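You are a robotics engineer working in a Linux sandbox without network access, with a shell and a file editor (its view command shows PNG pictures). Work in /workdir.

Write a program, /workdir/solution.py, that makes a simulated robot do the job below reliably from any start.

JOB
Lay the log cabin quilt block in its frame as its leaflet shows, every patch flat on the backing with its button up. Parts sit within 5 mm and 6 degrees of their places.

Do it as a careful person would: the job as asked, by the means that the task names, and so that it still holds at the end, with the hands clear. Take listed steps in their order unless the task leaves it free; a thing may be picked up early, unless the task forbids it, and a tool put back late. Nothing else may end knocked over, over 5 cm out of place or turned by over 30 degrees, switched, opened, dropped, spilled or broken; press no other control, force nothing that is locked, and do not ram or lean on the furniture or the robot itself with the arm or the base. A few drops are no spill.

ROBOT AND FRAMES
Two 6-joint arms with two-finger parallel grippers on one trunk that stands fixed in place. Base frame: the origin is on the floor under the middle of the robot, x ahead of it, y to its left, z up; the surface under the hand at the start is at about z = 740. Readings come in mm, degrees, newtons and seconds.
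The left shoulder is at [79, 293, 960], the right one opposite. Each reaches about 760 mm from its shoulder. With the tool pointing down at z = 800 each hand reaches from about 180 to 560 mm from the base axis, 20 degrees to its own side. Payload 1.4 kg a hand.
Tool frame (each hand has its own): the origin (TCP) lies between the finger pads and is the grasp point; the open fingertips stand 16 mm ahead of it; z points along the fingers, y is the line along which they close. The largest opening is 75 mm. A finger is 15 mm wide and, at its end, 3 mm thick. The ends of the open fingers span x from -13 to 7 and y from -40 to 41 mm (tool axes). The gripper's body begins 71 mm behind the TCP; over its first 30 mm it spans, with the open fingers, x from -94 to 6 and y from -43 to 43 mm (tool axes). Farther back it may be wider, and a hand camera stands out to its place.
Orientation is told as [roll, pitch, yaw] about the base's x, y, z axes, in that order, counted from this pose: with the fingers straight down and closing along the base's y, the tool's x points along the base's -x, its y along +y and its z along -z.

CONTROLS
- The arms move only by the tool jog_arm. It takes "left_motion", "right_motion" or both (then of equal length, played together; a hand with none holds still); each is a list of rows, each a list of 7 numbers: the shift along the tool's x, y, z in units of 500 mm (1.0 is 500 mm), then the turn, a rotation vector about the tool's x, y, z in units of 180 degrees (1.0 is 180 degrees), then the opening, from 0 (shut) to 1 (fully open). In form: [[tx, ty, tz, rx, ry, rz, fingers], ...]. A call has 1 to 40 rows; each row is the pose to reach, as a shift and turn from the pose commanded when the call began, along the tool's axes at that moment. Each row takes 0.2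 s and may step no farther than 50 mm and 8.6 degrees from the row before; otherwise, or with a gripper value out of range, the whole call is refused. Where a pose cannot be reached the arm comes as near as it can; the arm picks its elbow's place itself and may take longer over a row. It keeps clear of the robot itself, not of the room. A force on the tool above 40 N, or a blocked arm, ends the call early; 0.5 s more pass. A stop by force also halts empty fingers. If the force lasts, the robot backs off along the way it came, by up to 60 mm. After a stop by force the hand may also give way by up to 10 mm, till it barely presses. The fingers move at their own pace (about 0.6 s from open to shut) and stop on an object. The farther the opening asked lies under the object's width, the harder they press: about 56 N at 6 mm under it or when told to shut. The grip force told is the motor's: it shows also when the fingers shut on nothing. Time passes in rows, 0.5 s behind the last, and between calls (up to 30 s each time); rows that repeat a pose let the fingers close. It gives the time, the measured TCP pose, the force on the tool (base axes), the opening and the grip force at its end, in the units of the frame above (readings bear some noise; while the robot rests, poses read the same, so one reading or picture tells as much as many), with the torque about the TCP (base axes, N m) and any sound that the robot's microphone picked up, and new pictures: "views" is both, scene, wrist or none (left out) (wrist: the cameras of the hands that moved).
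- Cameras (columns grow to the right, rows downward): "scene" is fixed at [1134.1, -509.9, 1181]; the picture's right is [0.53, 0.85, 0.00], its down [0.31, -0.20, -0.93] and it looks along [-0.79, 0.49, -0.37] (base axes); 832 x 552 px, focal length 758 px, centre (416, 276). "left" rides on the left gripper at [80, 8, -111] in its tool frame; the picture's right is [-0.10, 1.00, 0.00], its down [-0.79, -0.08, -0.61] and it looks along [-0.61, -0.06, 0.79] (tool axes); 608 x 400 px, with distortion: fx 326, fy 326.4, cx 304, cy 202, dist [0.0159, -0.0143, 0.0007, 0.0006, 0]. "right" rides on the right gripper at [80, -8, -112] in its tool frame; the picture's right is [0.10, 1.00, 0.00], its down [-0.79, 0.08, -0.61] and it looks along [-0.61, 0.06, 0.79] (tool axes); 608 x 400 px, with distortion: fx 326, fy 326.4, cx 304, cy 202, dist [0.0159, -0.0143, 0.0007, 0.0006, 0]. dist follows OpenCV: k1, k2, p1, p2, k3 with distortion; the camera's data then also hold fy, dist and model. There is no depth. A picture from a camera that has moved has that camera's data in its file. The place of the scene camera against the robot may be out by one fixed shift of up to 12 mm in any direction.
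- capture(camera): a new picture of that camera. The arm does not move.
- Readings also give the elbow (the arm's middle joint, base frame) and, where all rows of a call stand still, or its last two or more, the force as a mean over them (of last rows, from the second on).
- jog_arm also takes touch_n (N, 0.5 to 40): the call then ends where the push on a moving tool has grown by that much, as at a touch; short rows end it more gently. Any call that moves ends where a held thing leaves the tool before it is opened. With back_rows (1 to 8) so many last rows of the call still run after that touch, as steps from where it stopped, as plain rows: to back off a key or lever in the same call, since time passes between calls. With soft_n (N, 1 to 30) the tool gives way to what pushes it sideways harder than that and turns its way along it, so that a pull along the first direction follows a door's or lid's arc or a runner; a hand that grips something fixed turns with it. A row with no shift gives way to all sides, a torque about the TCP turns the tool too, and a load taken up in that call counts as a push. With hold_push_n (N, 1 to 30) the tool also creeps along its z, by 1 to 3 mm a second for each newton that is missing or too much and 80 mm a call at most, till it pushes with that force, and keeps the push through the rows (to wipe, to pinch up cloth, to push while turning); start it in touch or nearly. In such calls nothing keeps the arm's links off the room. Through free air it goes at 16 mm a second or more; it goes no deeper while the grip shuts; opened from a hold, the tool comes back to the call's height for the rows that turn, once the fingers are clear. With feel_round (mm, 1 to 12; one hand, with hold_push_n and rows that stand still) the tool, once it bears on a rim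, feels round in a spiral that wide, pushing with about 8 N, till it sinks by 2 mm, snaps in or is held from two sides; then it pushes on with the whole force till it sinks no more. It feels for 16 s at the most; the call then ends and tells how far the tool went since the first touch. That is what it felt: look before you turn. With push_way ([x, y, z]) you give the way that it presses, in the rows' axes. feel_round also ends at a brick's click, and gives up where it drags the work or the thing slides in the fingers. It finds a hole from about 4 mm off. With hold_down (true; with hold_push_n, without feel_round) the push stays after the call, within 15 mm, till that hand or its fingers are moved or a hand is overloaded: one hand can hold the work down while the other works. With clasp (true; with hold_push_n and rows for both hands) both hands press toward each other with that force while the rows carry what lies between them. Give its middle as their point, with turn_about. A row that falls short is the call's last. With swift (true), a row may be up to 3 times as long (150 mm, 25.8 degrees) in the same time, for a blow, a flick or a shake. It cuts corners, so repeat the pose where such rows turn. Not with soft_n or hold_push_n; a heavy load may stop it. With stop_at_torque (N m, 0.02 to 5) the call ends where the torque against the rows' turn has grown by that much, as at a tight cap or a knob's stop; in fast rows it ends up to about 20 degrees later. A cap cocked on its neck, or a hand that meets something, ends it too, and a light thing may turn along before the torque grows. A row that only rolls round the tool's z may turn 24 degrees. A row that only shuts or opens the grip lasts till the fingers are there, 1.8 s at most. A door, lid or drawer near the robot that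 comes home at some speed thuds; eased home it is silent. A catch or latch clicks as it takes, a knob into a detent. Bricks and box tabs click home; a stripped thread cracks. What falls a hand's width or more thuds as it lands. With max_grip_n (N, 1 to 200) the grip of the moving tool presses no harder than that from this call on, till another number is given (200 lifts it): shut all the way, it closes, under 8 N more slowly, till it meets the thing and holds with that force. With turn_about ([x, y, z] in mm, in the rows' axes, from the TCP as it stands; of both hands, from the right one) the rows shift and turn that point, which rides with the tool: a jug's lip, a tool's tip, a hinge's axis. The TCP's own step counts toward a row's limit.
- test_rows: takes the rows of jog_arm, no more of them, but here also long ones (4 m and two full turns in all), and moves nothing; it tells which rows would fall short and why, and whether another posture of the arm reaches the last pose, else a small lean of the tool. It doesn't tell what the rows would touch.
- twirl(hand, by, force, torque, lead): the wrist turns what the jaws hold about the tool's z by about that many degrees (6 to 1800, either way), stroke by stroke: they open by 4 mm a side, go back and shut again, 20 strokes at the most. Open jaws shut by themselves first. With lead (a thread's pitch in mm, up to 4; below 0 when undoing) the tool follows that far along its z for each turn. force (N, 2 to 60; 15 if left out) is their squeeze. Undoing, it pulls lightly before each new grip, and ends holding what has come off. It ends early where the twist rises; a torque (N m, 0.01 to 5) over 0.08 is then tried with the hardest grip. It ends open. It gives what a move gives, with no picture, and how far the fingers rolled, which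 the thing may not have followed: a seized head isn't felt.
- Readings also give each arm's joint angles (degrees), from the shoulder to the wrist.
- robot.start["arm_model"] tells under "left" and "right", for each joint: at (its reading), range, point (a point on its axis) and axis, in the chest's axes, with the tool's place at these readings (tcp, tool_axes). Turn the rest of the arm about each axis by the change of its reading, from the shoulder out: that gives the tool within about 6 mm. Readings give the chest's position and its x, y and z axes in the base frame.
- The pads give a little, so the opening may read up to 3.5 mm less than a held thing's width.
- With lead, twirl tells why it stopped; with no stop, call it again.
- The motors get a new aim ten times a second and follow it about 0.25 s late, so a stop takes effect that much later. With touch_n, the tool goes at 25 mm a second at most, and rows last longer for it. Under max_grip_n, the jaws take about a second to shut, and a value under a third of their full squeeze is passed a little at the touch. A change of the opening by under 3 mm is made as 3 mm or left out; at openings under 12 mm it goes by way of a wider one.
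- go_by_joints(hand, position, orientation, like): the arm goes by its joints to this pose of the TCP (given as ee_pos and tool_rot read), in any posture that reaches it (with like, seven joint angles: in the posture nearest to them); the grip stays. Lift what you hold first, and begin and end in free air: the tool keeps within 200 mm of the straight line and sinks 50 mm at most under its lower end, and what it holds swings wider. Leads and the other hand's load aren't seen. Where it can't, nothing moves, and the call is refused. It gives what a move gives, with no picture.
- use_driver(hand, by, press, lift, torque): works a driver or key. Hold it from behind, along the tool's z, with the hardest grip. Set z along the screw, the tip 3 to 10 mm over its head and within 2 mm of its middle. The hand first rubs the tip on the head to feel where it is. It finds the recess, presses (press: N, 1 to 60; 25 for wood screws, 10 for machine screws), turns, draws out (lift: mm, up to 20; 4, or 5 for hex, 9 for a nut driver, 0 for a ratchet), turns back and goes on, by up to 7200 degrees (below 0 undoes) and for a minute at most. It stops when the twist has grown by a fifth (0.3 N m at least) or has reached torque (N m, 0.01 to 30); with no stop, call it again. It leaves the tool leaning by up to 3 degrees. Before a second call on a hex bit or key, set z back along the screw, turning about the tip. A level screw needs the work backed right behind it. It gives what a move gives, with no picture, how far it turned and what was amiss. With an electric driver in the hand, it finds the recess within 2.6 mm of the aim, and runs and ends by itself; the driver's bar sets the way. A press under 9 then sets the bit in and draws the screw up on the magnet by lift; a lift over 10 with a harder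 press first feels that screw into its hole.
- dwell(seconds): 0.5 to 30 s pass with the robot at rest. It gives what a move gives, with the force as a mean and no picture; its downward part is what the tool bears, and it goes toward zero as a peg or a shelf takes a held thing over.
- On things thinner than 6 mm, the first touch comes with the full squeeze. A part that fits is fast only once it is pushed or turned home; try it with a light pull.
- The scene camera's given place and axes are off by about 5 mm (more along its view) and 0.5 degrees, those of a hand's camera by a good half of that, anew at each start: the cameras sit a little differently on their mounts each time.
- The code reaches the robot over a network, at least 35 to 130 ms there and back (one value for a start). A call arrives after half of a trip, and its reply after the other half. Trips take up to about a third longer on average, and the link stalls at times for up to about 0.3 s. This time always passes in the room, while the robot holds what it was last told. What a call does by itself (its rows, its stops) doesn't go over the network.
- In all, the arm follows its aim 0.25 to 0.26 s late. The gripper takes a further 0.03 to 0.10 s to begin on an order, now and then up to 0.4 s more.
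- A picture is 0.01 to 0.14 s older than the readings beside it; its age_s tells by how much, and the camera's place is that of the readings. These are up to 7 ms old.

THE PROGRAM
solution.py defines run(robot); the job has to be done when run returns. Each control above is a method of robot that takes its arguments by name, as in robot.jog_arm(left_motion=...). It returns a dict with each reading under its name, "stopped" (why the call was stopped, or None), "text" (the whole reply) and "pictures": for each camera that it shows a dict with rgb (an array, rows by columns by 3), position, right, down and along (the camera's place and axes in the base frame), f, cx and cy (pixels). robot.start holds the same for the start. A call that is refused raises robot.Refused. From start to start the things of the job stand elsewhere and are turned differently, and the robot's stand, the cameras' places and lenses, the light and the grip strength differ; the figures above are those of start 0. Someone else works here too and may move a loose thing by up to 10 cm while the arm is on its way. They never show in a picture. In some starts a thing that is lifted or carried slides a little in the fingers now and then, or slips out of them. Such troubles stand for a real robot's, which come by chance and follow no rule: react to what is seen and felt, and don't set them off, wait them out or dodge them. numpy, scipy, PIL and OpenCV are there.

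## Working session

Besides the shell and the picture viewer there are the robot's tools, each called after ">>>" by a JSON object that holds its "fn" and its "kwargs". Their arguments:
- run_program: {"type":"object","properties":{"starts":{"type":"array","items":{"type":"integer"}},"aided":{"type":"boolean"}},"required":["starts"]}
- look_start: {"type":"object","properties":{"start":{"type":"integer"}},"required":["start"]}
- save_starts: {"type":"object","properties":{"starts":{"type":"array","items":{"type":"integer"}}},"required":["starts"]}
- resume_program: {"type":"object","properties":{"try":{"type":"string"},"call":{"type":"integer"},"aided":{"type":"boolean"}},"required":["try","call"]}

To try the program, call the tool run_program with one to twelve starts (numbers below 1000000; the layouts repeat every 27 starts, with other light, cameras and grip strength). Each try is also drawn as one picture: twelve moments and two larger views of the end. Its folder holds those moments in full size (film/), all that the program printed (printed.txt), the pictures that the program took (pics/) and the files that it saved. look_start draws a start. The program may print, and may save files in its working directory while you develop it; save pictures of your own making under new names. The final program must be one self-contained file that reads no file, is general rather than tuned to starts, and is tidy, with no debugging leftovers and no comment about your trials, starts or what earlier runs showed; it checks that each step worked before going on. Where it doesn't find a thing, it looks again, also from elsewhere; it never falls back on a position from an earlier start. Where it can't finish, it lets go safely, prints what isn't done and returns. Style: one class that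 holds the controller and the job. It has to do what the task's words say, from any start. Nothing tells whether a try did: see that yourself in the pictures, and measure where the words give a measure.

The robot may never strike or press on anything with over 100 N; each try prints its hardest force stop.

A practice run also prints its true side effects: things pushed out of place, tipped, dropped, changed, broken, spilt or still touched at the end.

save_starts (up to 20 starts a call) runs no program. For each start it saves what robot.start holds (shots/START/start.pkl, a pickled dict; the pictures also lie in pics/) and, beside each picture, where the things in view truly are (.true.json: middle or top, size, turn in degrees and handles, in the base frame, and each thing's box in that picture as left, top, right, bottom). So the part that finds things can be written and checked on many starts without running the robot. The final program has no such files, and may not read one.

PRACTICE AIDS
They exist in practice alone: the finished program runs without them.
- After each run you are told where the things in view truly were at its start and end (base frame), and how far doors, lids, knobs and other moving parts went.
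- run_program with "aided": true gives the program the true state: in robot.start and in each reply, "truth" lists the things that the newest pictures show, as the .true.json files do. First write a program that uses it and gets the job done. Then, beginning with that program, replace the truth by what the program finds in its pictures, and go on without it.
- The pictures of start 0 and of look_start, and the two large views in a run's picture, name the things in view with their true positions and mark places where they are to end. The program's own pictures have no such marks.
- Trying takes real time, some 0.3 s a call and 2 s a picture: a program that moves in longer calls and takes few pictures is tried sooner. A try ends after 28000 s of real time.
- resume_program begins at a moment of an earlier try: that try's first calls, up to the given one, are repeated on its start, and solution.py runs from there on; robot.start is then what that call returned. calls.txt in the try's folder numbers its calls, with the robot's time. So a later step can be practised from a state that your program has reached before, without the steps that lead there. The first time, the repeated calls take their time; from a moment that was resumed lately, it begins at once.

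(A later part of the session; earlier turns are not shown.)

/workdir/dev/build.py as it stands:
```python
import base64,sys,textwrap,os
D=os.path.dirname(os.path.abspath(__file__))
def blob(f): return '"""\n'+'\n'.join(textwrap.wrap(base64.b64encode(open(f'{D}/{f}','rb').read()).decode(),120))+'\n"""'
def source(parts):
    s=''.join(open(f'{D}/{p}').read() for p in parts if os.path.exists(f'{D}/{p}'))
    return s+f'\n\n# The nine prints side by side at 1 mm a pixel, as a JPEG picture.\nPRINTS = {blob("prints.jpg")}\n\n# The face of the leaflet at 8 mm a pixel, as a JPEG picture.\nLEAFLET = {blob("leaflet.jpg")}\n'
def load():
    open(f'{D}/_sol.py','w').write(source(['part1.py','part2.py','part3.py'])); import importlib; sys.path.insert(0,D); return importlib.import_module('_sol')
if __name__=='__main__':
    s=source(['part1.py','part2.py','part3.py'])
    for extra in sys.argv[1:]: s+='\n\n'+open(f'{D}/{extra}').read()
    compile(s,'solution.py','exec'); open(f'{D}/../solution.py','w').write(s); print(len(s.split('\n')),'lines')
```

```bash
cd /workdir; wc -l dev/part*.py dev/debug.py dev/build.py; cat dev/part1.py
```

```text
  550 dev/part1.py
  278 dev/part2.py
  389 dev/part3.py
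   70 dev/debug.py
   12 dev/build.py
 1299 total
"""Lay the log cabin quilt block in its frame.

The hand cameras find each patch by its print and the frame by its rim. The frame is drawn within reach, and the
patches are carried by their buttons and laid in the leaflet's order, each one checked before the next.

Poses are 4 x 4 matrices in mm. A patch's origin is the middle of its top face, with x along its length. The frame's
origin is the middle of its backing.
"""
import base64
from types import SimpleNamespace as Record

import cv2
import numpy as np
from numpy.linalg import inv, norm
from scipy.spatial.transform import Rotation

# The block in the leaflet's order: name, length, column, row and turn of each patch.
BLOCK = [("red", 30, 0, 0, 0), ("yellow", 30, 0, 1, 0), ("white", 60, 1, 0.5, 90), ("teal", 60, 0.5, -1, 0),
         ("blue", 90, -1, 0, 90), ("pink", 90, 0, 2, 0), ("cream", 120, 2, 0.5, 90), ("green", 120, 0.5, -2, 0),
         ("purple", 150, -2, 0, 90)]
TABLE = 740.0
PITCH, WIDTH, THICK = 30.0, 29.5, 13.0
BUTTON_RADIUS, BUTTON_HEIGHT = 7.3, 13.0
BACKING, RIM_TOP, RIM_IN, RIM_OUT = 6.0, 11.0, 75.7, 89.2
LEAFLET_HALF, LEAFLET_DEPTH, LEAFLET_HEIGHT, LEAFLET_SLOPE = 212.0, 193.0, 265.0, np.radians(60)

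# Outline of the two shut fingers as a hand camera sees it, in tool axes.
FINGERS = np.array([
    [(-42.7, -2.1, -29.8), (-4.7, 0.0, 11.1), (8.5, -1.4, 16.3), (6.3, -8.3, -11.9), (6.2, -24.2, -49.3),
     (6.3, -24.3, -59.9)],
    [(-43.6, 0.7, -28.3), (-6.6, -1.6, 14.6), (7.3, -0.4, 18.8), (7.4, 5.6, -12.7), (8.5, 21.6, -52.9),
     (9.0, 19.9, -59.2)]])
LENS_GAIN, LENS_SHIFT = 1.01, (-0.5, 1.8)
# Balls that enclose the hand: middle in tool axes, and radius.
HAND_BALLS = np.array([(0, 0, 0, 22), (-15, 18, -35, 28), (-15, -18, -35, 28), (-25, 42, -88, 30), (-25, -42, -88, 30),
                       (-68, 38, -88, 30), (-68, -38, -88, 30), (-44, 0, -135, 42), (-44, 0, -190, 50),
                       (-44, 0, -240, 45), (35, 0, -125, 22), (88, 0, -120, 24)], float)
UPPER_ARM, FOREARM, WRIST_LINK, WRIST = 264.0, 252.2, 73.8, (-44.0, 0.0, -166.6)
FULL_OPENING, BUTTON_OPENING = 75.0, 32.0
HOVER = 48.0
MAP_CORNER, MAP_CELL, MAP_SHAPE = np.array([100.0, -600.0]), 4.0, (300, 200)


def planar(x=0.0, y=0.0, z=0.0, yaw=0.0):
    """The level pose at this place, turned by yaw degrees."""
    cos, sin = np.cos(np.radians(yaw)), np.sin(np.radians(yaw))
    return np.array([[cos, -sin, 0, x], [sin, cos, 0, y], [0, 0, 1, z], [0, 0, 0, 1.0]])


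def rigid(rotation, place):
    """The poses with these rotation matrices and places."""
    pose = np.zeros(np.broadcast_shapes(np.shape(rotation)[:-2], np.shape(place)[:-1]) + (4, 4))
    pose[..., :3, :3], pose[..., :3, 3], pose[..., 3, 3] = rotation, place, 1
    return pose


def twist(step):
    """The pose for a shift in mm followed by a rotation vector in degrees."""
    return rigid(Rotation.from_rotvec(step[3:], degrees=True).as_matrix(), step[:3])


def untwist(pose):
    return np.r_[pose[:3, 3], Rotation.from_matrix(pose[:3, :3]).as_rotvec(degrees=True)]


def carry(pose, points):
    return np.asarray(points) @ pose[:3, :3].T + pose[:3, 3]


def heading(pose):
    return np.degrees(np.arctan2(pose[1, 0], pose[0, 0]))


def wrap(angle, period=360.0):
    return (angle + period / 2) % period - period / 2


def level(pose, z):
    return planar(pose[0, 3], pose[1, 3], z, heading(pose))


def raised(pose, height):
    return planar(z=height) @ pose


def tool_poses(places, yaws, tilts):
    """Tool poses whose fingers point down, lean away from their camera by tilt and are turned by yaw."""
    yaws, tilts = np.broadcast_arrays(yaws, tilts)
    angles = np.column_stack([0 * yaws.ravel(), -tilts.ravel(), yaws.ravel()])
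    turns = Rotation.from_euler("xyz", angles, degrees=True).as_matrix().reshape(yaws.shape + (3, 3))
    return rigid(turns * (-1, 1, -1), places)


def gap(pose, other):
    """How far two poses are apart, in mm and in degrees."""
    step = untwist(inv(pose) @ other)
    return norm(step[:3]), norm(step[3:])


def corners(half_x, half_y, z=0.0):
    return np.array([(half_x, half_y, z), (-half_x, half_y, z), (-half_x, -half_y, z), (half_x, -half_y, z)])


def lattice(half_x, half_y, step=1.0):
    """Points that cover a rectangle about the origin like the pixels of a picture."""
    x, y = np.meshgrid(np.arange(step / 2 - half_x, half_x, step), np.arange(step / 2 - half_y, half_y, step))
    return np.dstack([x, y, 0 * x])


def blur(image, sigma, seen=None):
    """A Gaussian blur, over the seen pixels alone where they are given."""
    if seen is None:
        return cv2.GaussianBlur(image, (0, 0), sigma)
    return blur(image * seen[..., None], sigma) / (blur(seen, sigma)[..., None] + 1e-4)


def contrast(image, seen, sigma, wide=4):
    """The pattern of a picture, freed from its lighting."""
    mean = blur(image, wide, seen)
    return (blur(image, sigma, seen) - mean) / (mean.mean(2, keepdims=True) + 0.1) * seen[..., None]


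def chroma(rgb):
    logs = np.log(np.maximum(rgb, 0) + 0.05)
    return logs - logs.mean(-1, keepdims=True)


def decode(text):
    data = np.frombuffer(base64.b64decode(text), np.uint8)
    return cv2.imdecode(data, cv2.IMREAD_COLOR)[..., ::-1].astype(np.float32)


class QuiltLayer:
    """The controller of the two arms and the job that they do."""

    def __init__(self, robot):
        self.robot = robot
        self.hands = [self.make_hand(name, side) for name, side in (("right", -1), ("left", 1))]
        prints, ends = decode(PRINTS) / 136, np.cumsum([entry[1] for entry in BLOCK])
        self.patches = [
            Record(name=name, length=length, half=(length - PITCH + WIDTH) / 2, print=prints[:, end - length:end],
                   period=90 if length == PITCH else 180, cell=planar(column * PITCH, row * PITCH, THICK, turn),
                   pose=None, seen=None, in_frame=None)
            for (name, length, column, row, turn), end in zip(BLOCK, ends)]
        self.frame = Record(name="frame", period=90, pose=None, seen=None)
        self.leaflet_face = decode(LEAFLET).mean(2)
        self.leaflet = None
        self.bare = np.zeros(MAP_SHAPE, np.uint8)

    def make_hand(self, name, side):
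        start = self.robot.start
        hand = Record(name=name, side=side, base=np.array(start["chest position"]) + (60, 300 * side, 0),
                      error=np.zeros(3), doubt=np.diag([5.0, 2.5, 2.5]) ** 2, white=np.ones(3), load=None,
                      grip=None, looked=None, parked=False)
        self.read(hand, start)
        hand.command, hand.asked = hand.reading, hand.opening
        hand.mount = inv(hand.reading) @ self.camera_pose(start["pictures"][name])
        return hand

    @staticmethod
    def read(hand, reply):
        turn = Rotation.from_euler("xyz", reply[hand.name + "_tool_rot"], degrees=True).as_matrix()
        hand.reading = rigid(turn * (-1, 1, -1), reply[hand.name + "_ee_pos"])
        hand.opening = reply[hand.name + "_opening"]

    # ---- Cameras

    @staticmethod
    def camera_pose(picture):
        axes = np.column_stack([picture["right"], picture["down"], picture["along"]])
        return rigid(Rotation.from_matrix(axes).as_matrix(), picture["position"])

    @staticmethod
    def arm_axes(hand, pose):
        """The level axes along and across the plane in which the arm stands for this tool pose."""
        wrist = carry(pose, WRIST) - hand.base
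        return planar(yaw=np.degrees(np.arctan2(wrist[1], wrist[0])))[:3, :2]

    def corrected(self, hand, pose, sign=1):
        """The true tool pose for a reading, or with sign -1 the reading for a true pose.

        The hand's error holds its height and its two leans. Place and heading are taken as read.
        """
        lean = Rotation.from_rotvec(self.arm_axes(hand, pose) @ hand.error[1:] * sign, degrees=True)
        return rigid(lean.as_matrix() @ pose[:3, :3], pose[:3, 3] + (0, 0, sign * hand.error[0]))

    def true_pose(self, hand):
        return self.corrected(hand, hand.reading)

    def make_view(self, picture, hand=None):
        focal = np.array([picture["f"], picture.get("fy", picture["f"])], float)
        view = Record(hand=hand, raw=picture["rgb"], focal=focal, centre=np.array([picture["cx"], picture["cy"]], float),
                      dist=picture.get("dist", np.zeros(5)), camera=self.camera_pose(picture))
        if hand:
            view.focal, view.centre = view.focal * LENS_GAIN, view.centre + LENS_SHIFT
            view.reading, view.opening = hand.reading, hand.opening
        return self.develop(view)

    def develop(self, view):
        """Place the view's camera, blank the gripper and scale the colours so that the table is white."""
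        hand, rgb = view.hand, blur(view.raw.astype(np.float32), 0.7)
        view.free = np.ones(rgb.shape[:2], np.uint8)
        if hand:
            view.camera = self.corrected(hand, view.reading) @ hand.mount
            for outline in self.project(view, self.finger_outline(view.opening), hand.mount):
                closed = np.vstack([outline, (outline[-1, 0], len(rgb)), (outline[0, 0], len(rgb))])
                cv2.fillPoly(view.free, [np.int32(closed)], 0)
            view.free[303:, 85:525] = 0
            view.free = cv2.erode(view.free, np.ones((7, 7), np.uint8))
            rgb /= hand.white
        view.rgb = rgb / (np.median(rgb[::4, ::4, 1][view.free[::4, ::4] > 0]) + 1)
        return view

    @staticmethod
    def finger_outline(opening):
        return FINGERS + np.array([-0.5, 0.5])[:, None, None] * (0, opening, 0)

    @staticmethod
    def project(view, points, camera=None):
        local = carry(inv(view.camera if camera is None else camera), points)
        depth = np.maximum(local[..., 2], 1)
        x, y = local[..., 0] / depth, local[..., 1] / depth
        k1, k2, p1, p2 = view.dist[:4]
        square = np.minimum(x * x + y * y, 2)
        gain = 1 + square * (k1 + k2 * square) + 2 * np.clip(p1 * y + p2 * x, -0.1, 0.1)
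        return np.stack([x * gain + p2 * square, y * gain + p1 * square], -1) * view.focal + view.centre

    @staticmethod
    def lookup(image, pixels):
        return cv2.remap(image, np.clip(pixels, -9, 9999).astype(np.float32), None, cv2.INTER_LINEAR)

    def sample(self, view, points, free=None):
        """The colours at a grid of points, and which of the points the view shows."""
        pixels = self.project(view, points)
        seen = self.lookup((view.free if free is None else free) * np.uint8(255), pixels) > 250
        return self.lookup(view.rgb, pixels), seen.astype(np.float32)

    def without(self, view, hidden, margin=2.0):
        """The view's free pixels less the outlines of these (patch, pose) pairs."""
        free = view.free.copy()
        for patch, pose in hidden:
            half_x, half_y = patch.half + margin, WIDTH / 2 + margin
            box = carry(pose, np.vstack([corners(half_x, half_y), corners(half_x, half_y, -THICK)]))
            if carry(inv(view.camera), box)[:, 2].min() > 20:
                cv2.fillConvexPoly(free, cv2.convexHull(np.int32(self.project(view, box))), 0)
        return free

    def edge_offsets(self, field, pixels, normals, radius):
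        """How far along each normal the field falls most steeply, and how steeply."""
        steps = np.arange(-radius - 1, radius + 1.01, 0.25)
        profile = self.lookup(field, pixels[:, None] + steps[:, None] * normals[:, None])
        fall = -cv2.GaussianBlur(np.gradient(profile, 0.25, axis=1), (9, 1), 2)[:, 3:-3]
        best = fall.argmax(1)
        return steps[3:-3][best], fall.max(1) * (best > 0) * (best < fall.shape[1] - 1)

    def calibrate(self, hand, views):
        """Find the camera's colour cast from the table, and its true place on the gripper from the fingers."""
        ground = carry(planar(420, -70, TABLE), lattice(220, 220, 8))
        colours = [self.lookup(view.raw, self.project(view, ground))[self.sample(view, ground)[1] > 0] for view in views]
        white = np.median(np.vstack(colours), 0)
        hand.white = np.float32(white / white[1])
        fields = [-np.log(blur(view.raw.max(2).astype(np.float32), 0.8) + 10) for view in views]
        share, nudges = np.linspace(0.12, 0.88, 8)[:, None], [twist(step) for step in np.eye(6) * 0.01]
        spread, change = np.array([2, 2, 3, 0.25, 0.25, 0.25]), np.zeros(6)
        for radius in (22, 14, 8, 5, 3, 3, 3):
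            mount, rows, misses = hand.mount @ twist(change), [], []
            for view, field in zip(views, fields):
                outline = self.finger_outline(view.opening)
                points = (outline[:, :-1, None] * (1 - share) + outline[:, 1:, None] * share).reshape(-1, 3)
                along = np.diff(self.project(view, outline, mount), axis=1) * np.array([-1, 1])[:, None, None]
                normals = np.repeat((along[..., ::-1] * (1, -1) / norm(along, axis=2, keepdims=True)), 8, 1)
                normals, pixels = normals.reshape(-1, 2), self.project(view, points, mount)
                miss, fall = self.edge_offsets(field, pixels, normals, radius)
                slopes = [((self.project(view, points, mount @ nudge) - pixels) * normals).sum(1) for nudge in nudges]
                rows.append(np.column_stack(slopes)[fall > 0.08] / 0.01)
                misses.append(miss[fall > 0.08])
            rows, misses, step = np.vstack(rows), np.concatenate(misses), np.zeros(6)
            for _ in range(6):
                weighed = rows.T / np.hypot(1, (misses - rows @ step) / 0.7) / len(views)
                step = np.linalg.solve(weighed @ rows + np.diag(spread ** -2), weighed @ misses - change / spread ** 2)
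            change += step
        hand.mount = hand.mount @ twist(change)

    # ---- Measuring poses

    @staticmethod
    def appearance(patch, eye, alone):
        """How the patch looks from eye, drawn in the plane of its top, and which of that drawing can be trusted."""
        margin = 14
        points = lattice(patch.length / 2 + margin, PITCH / 2 + margin)[..., :2]
        slant = eye[:2] / max(eye[2], 30)
        inside = np.minimum(patch.half - abs(points[..., 0]), WIDTH / 2 - abs(points[..., 1]))
        solid = np.max([(np.array([patch.half, WIDTH / 2]) - abs(points - slant * depth)).min(2)
                        for depth in np.linspace(0, THICK * 0.9, 5)], 0)
        tip = -slant * BUTTON_HEIGHT * 0.7
        up = np.clip(points @ tip / (tip @ tip + 1e-6), 0, 1)
        button = BUTTON_RADIUS - norm(points - up[..., None] * tip, axis=2)
        image = np.ones(points.shape[:2] + (3,))
        face = cv2.copyMakeBorder(patch.print, *[margin] * 4, cv2.BORDER_REPLICATE)
        for depth, colour in ((solid, patch.print.mean((0, 1)) * 0.55), (inside, face),
                              (button, patch.print[15, patch.length // 2])):
            image += np.clip(depth + 0.5, 0, 1)[..., None] * (colour - image)
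        area = solid > -4 if alone else inside > 1
< truncated lines 311-325 >
...(sigma, 0.9 * pixel))
        agree, power = (found * wanted).sum(), (wanted ** 2).sum()
        tint = norm(chroma(image[inner].mean(0)) - chroma(model[inner].mean(0)))
        item.score = agree / np.sqrt(power * (found ** 2).sum() + 1e-9) - max(0, tint - 0.2)
        gain, rays = max(agree / power, 0.3), (points[inner] - eye)[:, None]
        down, right = (-gain * slope[inner] for slope in np.gradient(wanted, axis=(0, 1)))
        shifts = np.dstack([right, down, -(right * rays[..., 0] + down * rays[..., 1]) / rays[..., 2]])
        slopes = np.dstack([shifts, np.radians(np.cross(points[inner][:, None], shifts))])
        misses = (found - gain * wanted)[inner]
        size = (misses ** 2).mean(1, keepdims=True)
        weights = 1 / np.sqrt(15 * (size + 2 * size.mean()) / 3 + 1e-6)
        return (slopes * weights[..., None]).reshape(-1, 6), (misses * weights).ravel()

    def rim_evidence(self, view, item, coarseness):
        """The slopes and misses that tell how the frame must move for its rim to match the picture."""
        eye, points, outs, sides = carry(inv(item.pose), view.camera[:3, 3]), [], [], []
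        for side in range(4):
            turn = planar(yaw=90 * side)
            for half, sign, foot in ((RIM_OUT, 1, -BACKING), (RIM_IN, -1, 0)):
                wall_shows = sign * (eye @ turn[:3, 0] - half) > 0
                along = np.arange(6 - half, half - 5, 4.0)
                points += [carry(turn, (half, y, foot if wall_shows else RIM_TOP)) for y in along]
                outs += [sign * turn[:3, 0]] * len(along)
                sides += [side % 2] * len(along)
        points, outs, sides = np.array(points), np.array(outs), np.array(sides)
        pixels = self.project(view, carry(item.pose, points))
        flow = np.dstack([self.project(view, carry(item.pose, points + step)) - pixels for step in np.eye(3)])
        along = np.einsum("nij,nj->ni", flow, np.cross((0, 0, 1), outs))
        normals = along[:, ::-1] * (1, -1) / (norm(along, axis=1, keepdims=True) + 1e-9)
        normals *= np.sign(np.einsum("ni,nij,nj->n", normals, flow, outs))[:, None]
        radius = max(2.5, 3 * coarseness)
        ends = pixels[:, None] + np.array([-radius - 1, 0, radius + 1])[:, None] * normals[:, None]
        shown = self.lookup(item.free * np.uint8(255), ends).min(1) > 250
        misses, fall = self.edge_offsets(view.rgb[..., 0] - 1.25 * view.rgb[..., 2], pixels, normals, radius)
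        used = shown & (fall > 0.03)
        close = used & (abs(misses) < 2)
        item.share = min(1.0, min((close & (sides == side)).sum() for side in (0, 1)) / 24)
        item.score = close.sum() / max(shown.sum(), 1)
        shifts = np.einsum("ni,nij->nj", normals, flow)
        weights = used / np.hypot(1.5, misses * 2 / coarseness)
        return np.hstack([shifts, np.radians(np.cross(points, shifts))]) * weights[:, None], misses * weights

    def fit(self, view, items, schedule):
        """Adjust the items' poses together with the hand's height and lean; gives the latter's change and doubt."""
        hand, size = view.hand, 3 + 6 * len(items)
        tool = view.camera @ inv(hand.mount)
        axes, change = self.arm_axes(hand, tool), np.zeros(3)
        trial = Record(**vars(view))
        floor = np.diag(np.array([0.15, 0.15, 0.5, 0.3, 0.3, 0.1]) ** 2)
        for coarseness in schedule:
            matrix, vector = np.zeros((size, size)), np.zeros(size)
            matrix[:3, :3] = inv(hand.doubt)
            vector[:3] = -matrix[:3, :3] @ change
            for index, item in enumerate(items):
                evidence = self.rim_evidence if item.thing is self.frame else self.print_evidence
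                slopes, misses = evidence(trial, item, coarseness)
                damping = inv(np.eye(6) + slopes.T @ slopes @ floor)
                own, link = slice(3 + 6 * index, 9 + 6 * index), np.zeros((6, size))
                link[:, own] = np.eye(6)
                if item.thing is not hand.load:
                    arm = np.radians(np.cross(axes.T, item.pose[:3, 3] - tool[:3, 3])).T
                    link[:3, :3] = -item.pose[:3, :3].T @ np.column_stack([(0, 0, 1), arm])
                    link[3:, 1:3] = -item.pose[:3, :3].T @ axes
                matrix += link.T @ damping @ slopes.T @ slopes @ link
                vector += link.T @ damping @ slopes.T @ misses
                matrix[own, own] += np.diag(item.spread ** -2)
                vector[own] -= untwist(inv(item.prior) @ item.pose) / item.spread ** 2
            step = np.linalg.solve(matrix, vector)
            change += step[:3]
            lean = twist(np.r_[0, 0, change[0], axes @ change[1:]])
            trial.camera = planar(*tool[:3, 3]) @ lean @ planar(*-tool[:3, 3]) @ view.camera
            for item, move in zip(items, step[3:].reshape(-1, 6)):
                item.pose = item.pose @ twist(move)
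        for item in items:
            item.in_camera = inv(trial.camera) @ item.pose
        return change, inv(matrix)[:3, :3]

    @staticmethod
    def make_item(thing, pose, free, alone=True, spread=(8, 8, 0.2, 0.1, 0.1, 8)):
        return Record(thing=thing, pose=pose, prior=pose, free=free, alone=alone, spread=np.array(spread, float),
                      score=0.0, share=0.0)

    # ---- Finding things

    def match_patch(self, view, patch, guess, free, reach, steps, alone=True):
        """The best match of the patch within reach mm and so many steps of turn from the guess, and its score."""
        model, area, _ = self.appearance(patch, carry(inv(guess), view.camera[:3, 3]), alone)
        wanted = contrast(model, area, 1.3)
        power = (wanted ** 2).sum(2)
        best = (0.0, guess)
        turns = np.arange(-steps, steps + 1) * 250 / patch.length
        half_x, half_y = area.shape[1] / 2 + reach, area.shape[0] / 2 + reach
        pad = int(half_x * np.sin(np.radians(turns[-1])) + 1)
        image, seen = self.sample(view, carry(guess, lattice(half_x + pad, half_y + pad)), free)
        if seen.sum() < 0.25 * area.sum():
            return best
        found = np.dstack([contrast(image, seen, 1.0), seen])
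        detour = 0.03 * (lattice(reach + 0.5, reach + 0.5) ** 2).sum(2) / reach ** 2
        for turn in turns:
            rotation = cv2.getRotationMatrix2D((half_x + pad - 0.5, half_y + pad - 0.5), turn, 1)
            turned = cv2.warpAffine(found, rotation - [[0, 0, pad]] * 2, (int(2 * half_x), int(2 * half_y)))
            pattern, shown = np.ascontiguousarray(turned[..., :3]), np.ascontiguousarray(turned[..., 3])
            agree, energy, visible = (cv2.matchTemplate(*pair, cv2.TM_CCORR) for pair in (
                (pattern, wanted), ((pattern ** 2).sum(2), area), (shown, power)))
            scores = agree / np.sqrt(abs(energy * visible) + 1) * np.clip(visible / power.sum(), 0, 1) ** 0.1
            scores = scores * (visible > 0.2 * power.sum()) - detour
            scores = cv2.resize(scores, None, fx=3, fy=3, interpolation=cv2.INTER_CUBIC)
            y, x = (np.array(np.unravel_index(scores.argmax(), scores.shape)) - 1) / 3 - reach
            if scores.max() > best[0]:
                best = (scores.max(), guess @ planar(yaw=turn) @ planar(x, y))
        return best

    def overhead(self, view, z):
        """The ground about the camera's aim seen from above at 3 mm a pixel: place, colour, pattern and cover."""
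        aim = view.camera[:3, 3] + view.camera[:3, 2] * 170
        half = 3 * int(np.clip(1.3 * (view.camera[2, 3] - z), 210, 360) / 3)
        points = carry(planar(aim[0], aim[1], z), lattice(half, half))
        image, seen = self.sample(view, points)
        energy = (contrast(image, seen, 0.8, 2) ** 2).mean(2)
        image, energy, seen = (cv2.resize(layer, None, fx=1 / 3, fy=1 / 3, interpolation=cv2.INTER_AREA)
                               for layer in (image, energy, seen))
        return Record(points=points[1::3, 1::3], image=image, energy=energy, seen=np.float32(seen > 0.99))

    @staticmethod
    def box_peaks(ground, likeness, shape, turns, count):
        """The best poses for a shape, which gives the inside and the surroundings for points in its own axes."""
        scores = []
        for turn in turns:
            kernels = shape(carry(planar(yaw=-turn), lattice(145.5, 145.5, 3)))
            x, y, width, height = cv2.boundingRect(np.uint8(kernels[1]))
            (like, shown), (near, around) = (
                [cv2.filter2D(layer, -1, np.float32(kernel[y:y + height, x:x + width] / kernel.sum()),
                              borderType=cv2.BORDER_CONSTANT) for layer in (likeness * ground.seen, ground.seen)]
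                for kernel in kernels)
            scores.append((like / (shown + 0.15) - near / (around + 0.15)) * (shown > 0.25))
        best, which, peaks = np.max(scores, 0), np.argmax(scores, 0), []
        least = max(0.12, 0.5 * best.max())
        for _ in range(count):
            row, column = np.unravel_index(best.argmax(), best.shape)
            if best[row, column] > least:
                peaks.append(planar(*ground.points[row, column], turns[which[row, column]]))
            cv2.circle(best, (int(column), int(row)), 12, 0, -1)
        return peaks

    def patch_guesses(self, ground, patch):
        """Places where there is patterned cloth of the patch's colour."""
        def shape(points):
            outside = np.maximum(abs(points[..., 0]) - patch.half, abs(points[..., 1]) - WIDTH / 2)
            return outside < 0, (outside > 6) & (outside < 14)

        shades = chroma(blur(patch.print[2:-2, 2:-2], 4)).reshape(-1, 3)
        colour = shades.mean(0)
        scatter = 1.5 * np.cov(shades.T) + np.eye(3) * (0.07 + 0.2 * norm(colour)) ** 2
        off = chroma(blur(ground.image, 1.3, ground.seen)) - colour
        tint = np.exp(-(off @ inv(scatter) * off).sum(2) / 2)
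        pattern = np.clip(np.sqrt(blur(ground.energy, 0.6)) / 0.035 - 0.35 + 2.5 * norm(colour), 0, 1)
        turns = np.arange(0, patch.period, max(12, 1350 // patch.length))
        peaks = self.box_peaks(ground, np.float32(tint * pattern), shape, turns, 3)
        return [level(peak, TABLE + THICK) for peak in peaks]

    def frame_guesses(self, ground):
        """Places where there is a square ring of wood."""
        def shape(points):
            off = abs(abs(points[..., :2]).max(2) - (RIM_IN + RIM_OUT) / 2)
            return off < 6, (off > 14) & (off < 20)

        tint = norm(chroma(ground.image) - chroma(np.array([1.0, 0.73, 0.47])), axis=2) / 0.25
        peaks = self.box_peaks(ground, np.float32(np.exp(-tint ** 2 / 2)), shape, np.arange(0, 90, 4), 2)
        return [level(peak, TABLE + BACKING) for peak in peaks]

    def confirm(self, view, item):
        """Fit one item by itself; gives it back if the picture bears it out."""
        change, _ = self.fit(view, [item], (4, 3, 2, 1.5, 1, 1) if item.thing is self.frame else (3, 2, 1, 1))
        item.prior, item.pose = level(item.pose, item.prior[2, 3]), view.camera @ item.in_camera
        plausible = change @ inv(view.hand.doubt + np.diag([4, 1, 1])) @ change < 16
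        return item if item.score > 0.7 and item.share > 0.25 and plausible else None

    def search_patch(self, view, patch, free, guesses, reach=14):
        """The patch, if it lies near one of the guesses with its button in view; its print may face either way."""
        def best_match(poses, reach, steps):
            return max((self.match_patch(view, patch, pose @ planar(yaw=flip), free, reach, steps)
                        for pose in poses for flip in range(0, 360, patch.period)),
                       key=lambda match: match[0], default=(0, None))

        score, pose = best_match(guesses, reach, 6)
        if score < 0.35:
            return None
        item = self.make_item(patch, pose, free)
        self.confirm(view, item)
        # A repeating print also fits a period off; with turn and scale known, outline and button decide.
        item.pose = best_match([item.pose], max(14, patch.length // 2), 0)[1]
        item.prior = level(item.pose, item.prior[2, 3])
        button_shows = self.sample(view, carry(item.pose, lattice(8, 8, 4)), free)[1].mean() > 0.7
        return item if button_shows and self.confirm(view, item) and item.share > 0.55 else None

    def search_frame(self, view, free, ground):
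        items = [self.confirm(view, self.make_item(self.frame, guess, free)) for guess in self.frame_guesses(ground)]
        return max(filter(None, items), key=lambda item: item.score * item.share, default=None)

    def leaflet_scores(self, view, spots, cell):
        """How well the leaflet's face matches at these (x, y, yaw) of its lower edge, drawn in cells of this size."""
        face = cv2.resize(self.leaflet_face, (416 // cell, 304 // cell), interpolation=cv2.INTER_AREA)
        across, up = np.meshgrid(*((np.arange(count) + 0.5) * size / count
                                   for count, size in zip(face.shape[::-1], (416, 304))))
        flat = (across - 208 + 1j * up * np.cos(LEAFLET_SLOPE)).ravel() * np.exp(1j * np.radians(spots[:, 2:]))
        points = np.dstack([flat.real + spots[:, :1], flat.imag + spots[:, 1:2],
                            0 * flat.real + TABLE + up.ravel() * np.sin(LEAFLET_SLOPE)])
        soft = Record(**{**vars(view), "rgb": np.log(blur(view.rgb.mean(2), 0.3 * cell) + 0.1)})
        grey, seen = (layer.reshape(-1, *face.shape) for layer in self.sample(soft, points))
        sums = 0
        for axis, both in ((1, seen[:, 1:] * seen[:, :-1]), (2, seen[:, :, 1:] * seen[:, :, :-1])):
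            found, wanted = np.diff(grey, axis=axis) * both, np.diff(np.log(face), axis=axis - 1) * both
            sums = sums + np.sum([found * wanted, found ** 2, wanted ** 2], axis=(2, 3))
        return sums[0] / np.sqrt((sums[1] + 0.02) * (sums[2] + 0.02)) * seen.mean((1, 2)) ** 0.3

    def search_leaflet(self, view, near=None):
        """The leaflet's best (x, y, yaw) in this view, and its score."""
        if near is None:
            spots = np.mgrid[200:1001:28, -500:601:28, 0:360:15].reshape(3, -1).T.astype(float)
            to_camera = view.camera[:2, 3] - spots[:, :2]
            front = to_camera[:, 0] * np.sin(np.radians(spots[:, 2])) - to_camera[:, 1] * np.cos(np.radians(spots[:, 2]))
            spots = spots[front > -60]
            scores = np.concatenate([self.leaflet_scores(view, part, 32) for part in np.array_split(spots, 8)])
            spots = spots[np.argsort(-scores)[:150]]
        else:
            spots = np.tile(near, (60, 1))
        chance = np.random.default_rng(0)
        for spread, cell, keep in ((14, 16, 40), (8, 16, 20), (5, 8, 10), (3, 8, 10), (1.5, 8, 1)):
            jitter = chance.normal(size=(10,) + spots.shape) * (1, 1, 0.4) * spread
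            spots = np.vstack([spots, *(spots + jitter)])
            scores = self.leaflet_scores(view, spots, cell)
            spots = spots[np.argsort(-scores)[:keep]]
        return spots[0], scores.max()
```

```bash
cd /workdir; cat dev/part2.py
```

```text
    # ---- Keeping the map

    @staticmethod
    def uncertainty(view, sighting):
        """How far in mm a thing may seem to have moved since the sighting, a (hand, reading) pair."""
        if sighting is None or sighting[0] is not view.hand:
            return 30.0
        distance, angle = gap(sighting[1], view.reading)
        return min(30.0, 3 + 0.08 * distance + 0.15 * angle)

    def in_view(self, view, patch, pose, free):
        near = norm(pose[:3, 3] - view.camera[:3, 3]) < 330
        return near and self.sample(view, carry(pose, lattice(patch.half, WIDTH / 2, 5)), free)[1].mean() > 0.3

    def track_load(self, view):
        """Measure how the carried patch sits in the fingers."""
        hand = view.hand
        tool = view.camera @ inv(hand.mount)
        guess = tool @ hand.grip
        for _ in range(2):
            item = self.make_item(hand.load, guess, view.free, spread=(2, 2, 2, 4, 4, 4))
            self.fit(view, [item], (3, 2, 1.5, 1, 1))
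            if item.score > 0.7 and gap(tool @ hand.grip, item.pose)[0] < 8:
                hand.grip = hand.mount @ item.in_camera
                return True
            guess = self.match_patch(view, hand.load, guess, view.free, 4, 5)[1]
        return False

    def track_frame(self, view, free, wanted):
        frame, item = self.frame, None
        free = free & self.without(view, [(patch, patch.pose) for patch in self.patches
                                          if patch.pose is not None and patch is not view.hand.load], 3.0)
        if frame.pose is not None and self.uncertainty(view, frame.seen) < 12:
            item = self.confirm(view, self.make_item(frame, frame.pose, free))
        if wanted and not item:
            item = self.search_frame(view, view.free if view.hand.load is None else free, self.overhead(view, TABLE + 10))
        if item and frame.pose is not None:
            turn = planar(yaw=90 * round((heading(frame.pose) - heading(item.pose)) / 90))
            item.pose, item.prior = item.pose @ turn, item.prior @ turn
        return item

    def track_patch(self, view, patch, guess, free, reach, alone):
        score, pose = self.match_patch(view, patch, guess, free, int(reach), 2, alone)
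        return self.confirm(view, self.make_item(patch, pose, free, alone)) if score > 0.3 else None

    def observe(self, view, wanted=()):
        """Bring the map up to date from a view, searching all of it for the wanted things; gives the things seen."""
        hand, frame = view.hand, self.frame
        drift = (self.uncertainty(view, hand.looked) - 2) / 28
        hand.doubt = hand.doubt + np.diag(np.array([3.5, 0.8, 0.8]) ** 2) * drift
        self.develop(view)
        seen, free, items, ground = [], view.free, [], None
        if hand.load:
            seen += [hand.load] * self.track_load(view)
            free = self.without(view, [(hand.load, view.camera @ inv(hand.mount) @ hand.grip)])
        rim = self.track_frame(view, free, any(thing is frame for thing in wanted))
        for patch in self.patches:
            item, reach = None, self.uncertainty(view, patch.seen)
            if patch is hand.load:
                continue
            if patch.in_frame is not None:
                if rim and self.in_view(view, patch, rim.pose @ patch.in_frame, free):
                    item = self.track_patch(view, patch, rim.pose @ patch.in_frame, free, 6, False)
            elif patch.pose is not None and self.in_view(view, patch, patch.pose, free):
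                item = self.track_patch(view, patch, patch.pose, free, reach, True) if reach < 9 else None
                item = item or self.search_patch(view, patch, free, [patch.pose], max(int(reach), 12))
            if not item and any(thing is patch for thing in wanted):
                ground = ground or self.overhead(view, TABLE + THICK / 2)
                guesses = [raised(guess, self.floor_under(guess) - TABLE) for guess in self.patch_guesses(ground, patch)]
                item = self.search_patch(view, patch, free, guesses)
            items += [item] if item else []
        items += [rim] if rim else []
        if items:
            change, hand.doubt = self.fit(view, items, (1.5, 1, 1))
            hand.error = hand.error + change
            self.develop(view)
        hand.looked = (hand, view.reading)
        for item in reversed(items):
            self.record(item.thing, level(item.pose, item.prior[2, 3]), hand.looked)
        return seen + [item.thing for item in items]

    def floor_under(self, pose):
        """The height of what a patch at this place lies on."""
        inside = self.frame.pose is not None and abs((inv(self.frame.pose) @ pose)[:2, 3]).max() < RIM_IN
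        return TABLE + BACKING * inside

    def record(self, thing, pose, sighting):
        """Note a thing's pose. Patches in the frame go with it; a print seen turned round is turned in the record."""
        if thing is self.frame:
            for patch in self.patches:
                if patch.in_frame is not None:
                    patch.pose = pose @ patch.in_frame
        else:
            if thing.pose is not None:
                turn = thing.period * round((heading(thing.pose) - heading(pose)) / thing.period)
                pose, thing.print = pose @ planar(yaw=turn), np.ascontiguousarray(np.rot90(thing.print, turn // 90))
            thing.in_frame = inv(self.frame.pose) @ pose if self.floor_under(pose) > TABLE else None
        thing.pose, thing.seen = pose, sighting

    def map_table(self, view):
        """Add the bare table that this view shows to the map."""
        rows, columns = np.indices(MAP_SHAPE)
        points = np.dstack([MAP_CORNER + np.dstack([columns, rows]) * MAP_CELL, np.full(MAP_SHAPE, TABLE)])
        image, seen = self.sample(view, points)
        plain = (norm(chroma(image), axis=2) < 0.09) & (image[..., 1] > 0.35) & (seen > 0)
        plain &= norm(points - view.camera[:3, 3], axis=2) < 520
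        self.bare |= cv2.morphologyEx(np.uint8(plain), cv2.MORPH_OPEN, np.ones((3, 3), np.uint8))

    def footprint(self, thing, pose=None, margin=0.0):
        half_x, half_y = (RIM_OUT, RIM_OUT) if thing is self.frame else (thing.half, WIDTH / 2)
        return carry(thing.pose if pose is None else pose, corners(half_x + margin, half_y + margin))[:, :2]

    @staticmethod
    def paint(image, outline, value):
        cells = np.int32(np.round((outline - MAP_CORNER) / MAP_CELL))
        return cv2.fillConvexPoly(image, cv2.convexHull(cells), value)

    @staticmethod
    def overlap(outline, other):
        hulls = [cv2.convexHull(np.float32(points)) for points in (outline, other)]
        return cv2.intersectConvexConvex(*hulls)[0] > 0

    def open_table(self):
        """The map of where things may be put or drawn, were the patches and the frame not there."""
        table = cv2.erode(cv2.morphologyEx(self.bare, cv2.MORPH_CLOSE, np.ones((5, 5), np.uint8)), np.ones((9, 9), np.uint8))
        if self.leaflet is not None:
            base = carry(self.leaflet @ planar(y=LEAFLET_DEPTH / 2), corners(LEAFLET_HALF + 25, LEAFLET_DEPTH / 2 + 25))
            self.paint(table, base[:, :2], 0)
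        return table

    # ---- Moving

    def slack(self, hand, poses):
        """How far, roughly in mm, each tool pose is from a joint's end and from touching the leaflet or the trunk."""
        side, down = poses[..., :3, 0], poses[..., :3, 2]
        wrist = poses[..., :3, :3] @ WRIST + poses[..., :3, 3] - hand.base
        radius = norm(wrist[..., :2], axis=-1)
        out, up = wrist * (1, 1, 0) / radius[..., None], np.array([0, 0, 1.0])
        pitch = np.arctan2((down * out).sum(-1), down[..., 2]) % (2 * np.pi)
        far, high = radius - 20 - WRIST_LINK * np.sin(pitch), wrist[..., 2] - WRIST_LINK * np.cos(pitch)
        span = np.hypot(far, high)
        bend = np.arccos(np.clip((span ** 2 - UPPER_ARM ** 2 - FOREARM ** 2) / (2 * UPPER_ARM * FOREARM), -1, 1))
        lift = np.arctan2(far, high) - np.arctan2(FOREARM * np.sin(bend), UPPER_ARM + FOREARM * np.cos(bend))
        unrolled = np.cos(pitch)[..., None] * out - np.sin(pitch)[..., None] * up
        roll = np.arctan2((np.cross(unrolled, side) * down).sum(-1), (unrolled * side).sum(-1))
        joints = np.min([513 - span, radius - 90, 3 * (158 - np.degrees(bend)), 2 * (117 - abs(np.degrees(roll))),
                         4 * (87.5 - abs(np.degrees(pitch - lift - bend) - 13.8))], 0)

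        balls = np.einsum("...ij,nj->...ni", poses[..., :3, :3], HAND_BALLS[:, :3]) + poses[..., None, :3, 3]
        trunk = np.maximum(balls[..., 0] - 125, abs(balls[..., 2] - 890) - 30) - HAND_BALLS[:, 3]
        if self.leaflet is None:
            return np.minimum(joints, trunk.min(-1))
        elbow = hand.base + (20 + UPPER_ARM * np.sin(lift))[..., None] * out + UPPER_ARM * np.cos(lift)[..., None] * up
        forearm = balls[..., 9:10, :] + (elbow[..., None, :] - balls[..., 9:10, :]) * [[0.25], [0.5], [0.75], [1]]
        balls, radii = np.concatenate([balls, forearm], -2), np.r_[HAND_BALLS[:, 3], 42, 42, 42, 50]
        if hand.load:
            ends = carry(hand.grip, [(sign * (hand.load.half - 12), 0, -6) for sign in (-1, 1)])
            ends = np.einsum("...ij,nj->...ni", poses[..., :3, :3], ends) + poses[..., None, :3, 3]
            balls, radii = np.concatenate([balls, ends], -2), np.r_[radii, 18, 18]
        x, y, z = np.moveaxis(carry(inv(self.leaflet), balls), -1, 0)
        section = np.max([z * np.cos(LEAFLET_SLOPE) - y * np.sin(LEAFLET_SLOPE), y - LEAFLET_DEPTH, z - LEAFLET_HEIGHT], 0)
        leaflet = np.hypot(np.maximum(section, 0), np.maximum(abs(x) - LEAFLET_HALF, 0)) - radii - 15
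        return np.min([joints, trunk.min(-1), leaflet.min(-1)], 0)

    @staticmethod
    def line(hand, start, end, stride=28.0):
        """Tool poses from start (left out) to end, a row apart, turning the way that the wrist can."""
        angles = []
        for pose in (start, end):
            euler = Rotation.from_matrix(pose[:3, :3] * (-1, 1, -1)).as_euler("xyz", degrees=True)
            bearing = np.degrees(np.arctan2(pose[1, 3] - hand.base[1], pose[0, 3] - hand.base[0]))
            angles.append(np.r_[euler[:2], bearing + wrap(euler[2] - bearing)])
        shift, turn = end[:3, 3] - start[:3, 3], angles[1] - angles[0]
        count = int(max(norm(shift) / stride, norm(turn) / min(6.0, stride / 2))) + 1
        shares = np.arange(1, count + 1)[:, None] / count
        turns = Rotation.from_euler("xyz", angles[0] + shares * turn, degrees=True).as_matrix()
        return rigid(turns * (-1, 1, -1), start[:3, 3] + shares * shift)

    def jog(self, hand, poses, opening=None, **options):
        """Command these poses, one a row; raises if the arm is stopped or falls short."""
        hand.asked = hand.asked if opening is None else opening
        poses, reply = list(poses), None
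        while poses:
            rows = []
            for pose in poses[:40]:
                step = untwist(inv(hand.command) @ pose)
                if rows and norm(step[3:]) > 120:
                    break
                rows.append([*map(float, step[:3] / 500), *map(float, step[3:] / 180), min(hand.asked / FULL_OPENING, 1.0)])
            reply = self.robot.jog_arm(**{hand.name + "_motion": rows}, **options)
            hand.command, poses = poses[len(rows) - 1], poses[len(rows):]
            self.read(hand, reply)
            if reply["stopped"] or "out of reach" in reply["text"] or gap(hand.command, hand.reading)[0] > 35:
                hand.command = hand.reading
                raise RuntimeError(f"the {hand.name} arm fell short ({reply['stopped'] or 'out of reach'})")
        return reply

    def set_fingers(self, hand, opening):
        self.jog(hand, [hand.command] * 4, opening)

    def snapshot(self, hand):
        return self.make_view(self.jog(hand, [hand.command], views="wrist")["pictures"][hand.name], hand)

    def look(self, hand, *wanted):
        """Take a picture and update the map; tells whether all the wanted things were seen."""
        seen = self.observe(self.snapshot(hand), [thing for thing in wanted if thing is not hand.load])
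        return all(any(thing is other for other in seen) for thing in wanted)

    def travel(self, hand, goal, opening=None):
        """Take the hand to a pose in free air, up first and round the leaflet where need be."""
        for other in self.hands:
            if other is not hand and not other.parked:
                self.park(other)
        self.route(hand, self.corrected(hand, goal, -1), opening)

    def route(self, hand, goal, opening=None):
        start = hand.command
        clear = TABLE + THICK + 12 + HOVER - hand.error[0]
        first, last = (raised(pose, max(0, clear - pose[2, 3])) for pose in (start, goal))
        bearings = np.radians(np.array([-15, 15, 40, 65]) * -hand.side)
        tiers = [(clear + 10, 0)] if hand.load else [(clear + 10, 0), (930, 5), (1080, 35)]
        stops = [tool_poses((hand.base[0] + radius * np.cos(bearing), hand.base[1] + radius * np.sin(bearing), z),
                            np.degrees(bearing), tilt)
                 for z, tilt in tiers for radius in (280, 380) for bearing in bearings]
        above = raised(first, max(0, last[2, 3] - first[2, 3]))
        least = min(12, self.slack(hand, np.array([first, last])).min() - 3)
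        for detours in ([[], [above]] + [[stop] for stop in stops], [[a, b] for a in stops for b in stops]):
            routes = []
            for detour in detours:
                points = [first, *detour, last]
                legs = [self.line(hand, a, b) for a, b in zip(points, points[1:])]
                if self.slack(hand, np.concatenate(legs)).min() >= least:
                    routes.append(legs)
            if routes:
                break
        else:
            raise RuntimeError(f"there is no free way for the {hand.name} hand")
        legs = [self.line(hand, start, first, 16), *min(routes, key=lambda legs: sum(len(leg) + 2 for leg in legs)),
                self.line(hand, last, goal, 16)]
        hand.parked = False
        self.jog(hand, [pose for leg in legs for pose in (*leg, leg[-1])], opening)

    def park(self, hand):
        """Put the hand high up at its own side, out of the other one's way."""
        self.route(hand, tool_poses(hand.base + (300, 40 * hand.side, 130), 8.0 * hand.side, 35.0))
        hand.parked = True

    def shift(self, hand, goal, stride=8.0):
        """Move the command by as much as the hand is off the goal, which keeps up what the soft joints need."""
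        goal, offset = self.corrected(hand, goal, -1), hand.command[:3, 3] - hand.reading[:3, 3]
        turn = goal[:3, :3] @ hand.reading[:3, :3].T @ hand.command[:3, :3]
        end = rigid(turn, goal[:3, 3] + offset * min(1, 9 / (norm(offset) + 1e-9)))
        self.jog(hand, self.line(hand, hand.command, end, stride))

    def settle(self, hand, goal, tolerance=1.0, tries=4):
        """Bring the hand to a nearby pose as exactly as the joints' friction lets it."""
        for _ in range(tries):
            distance, angle = gap(self.true_pose(hand), goal)
            if distance < tolerance and angle < 0.6 * tolerance:
                break
            self.shift(hand, goal)

    def strain(self, hand, poses, margin):
        """A cost for tool poses that grows as they near their limits, and is endless within the margin."""
        slack = self.slack(hand, poses)
        return np.where(slack > margin, np.exp(-np.maximum(slack, 0) / 25), np.inf)

    def view_from(self, hand, point, height, turn=0.0):
        """A tool pose whose camera has this point of the table in its clear field, from that height."""
        bearing = np.degrees(np.arctan2(point[1] - hand.base[1], point[0] - hand.base[0]))
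        yaws, tilts = (grid.ravel() for grid in np.meshgrid(np.arange(-120, 121, 10), np.arange(-25, 41, 5)))
        poses = tool_poses(np.zeros(3), bearing + yaws, tilts)
        rays = poses[:, :3, :3] @ (-0.4, 0, 0.92)
        poses[:, :3, 3] = (*point[:2], TABLE) + rays * height / rays[:, 2:] - poses[:, :3, :3] @ hand.mount[:3, 3]
        costs = self.strain(hand, poses, 12) + ((tilts + 15) / 30) ** 2 + ((yaws - turn) / 70) ** 2
        costs[poses[:, 2, 3] < TABLE + THICK + 12 + HOVER] = np.inf
        return poses[costs.argmin()] if np.isfinite(costs.min()) else None
```

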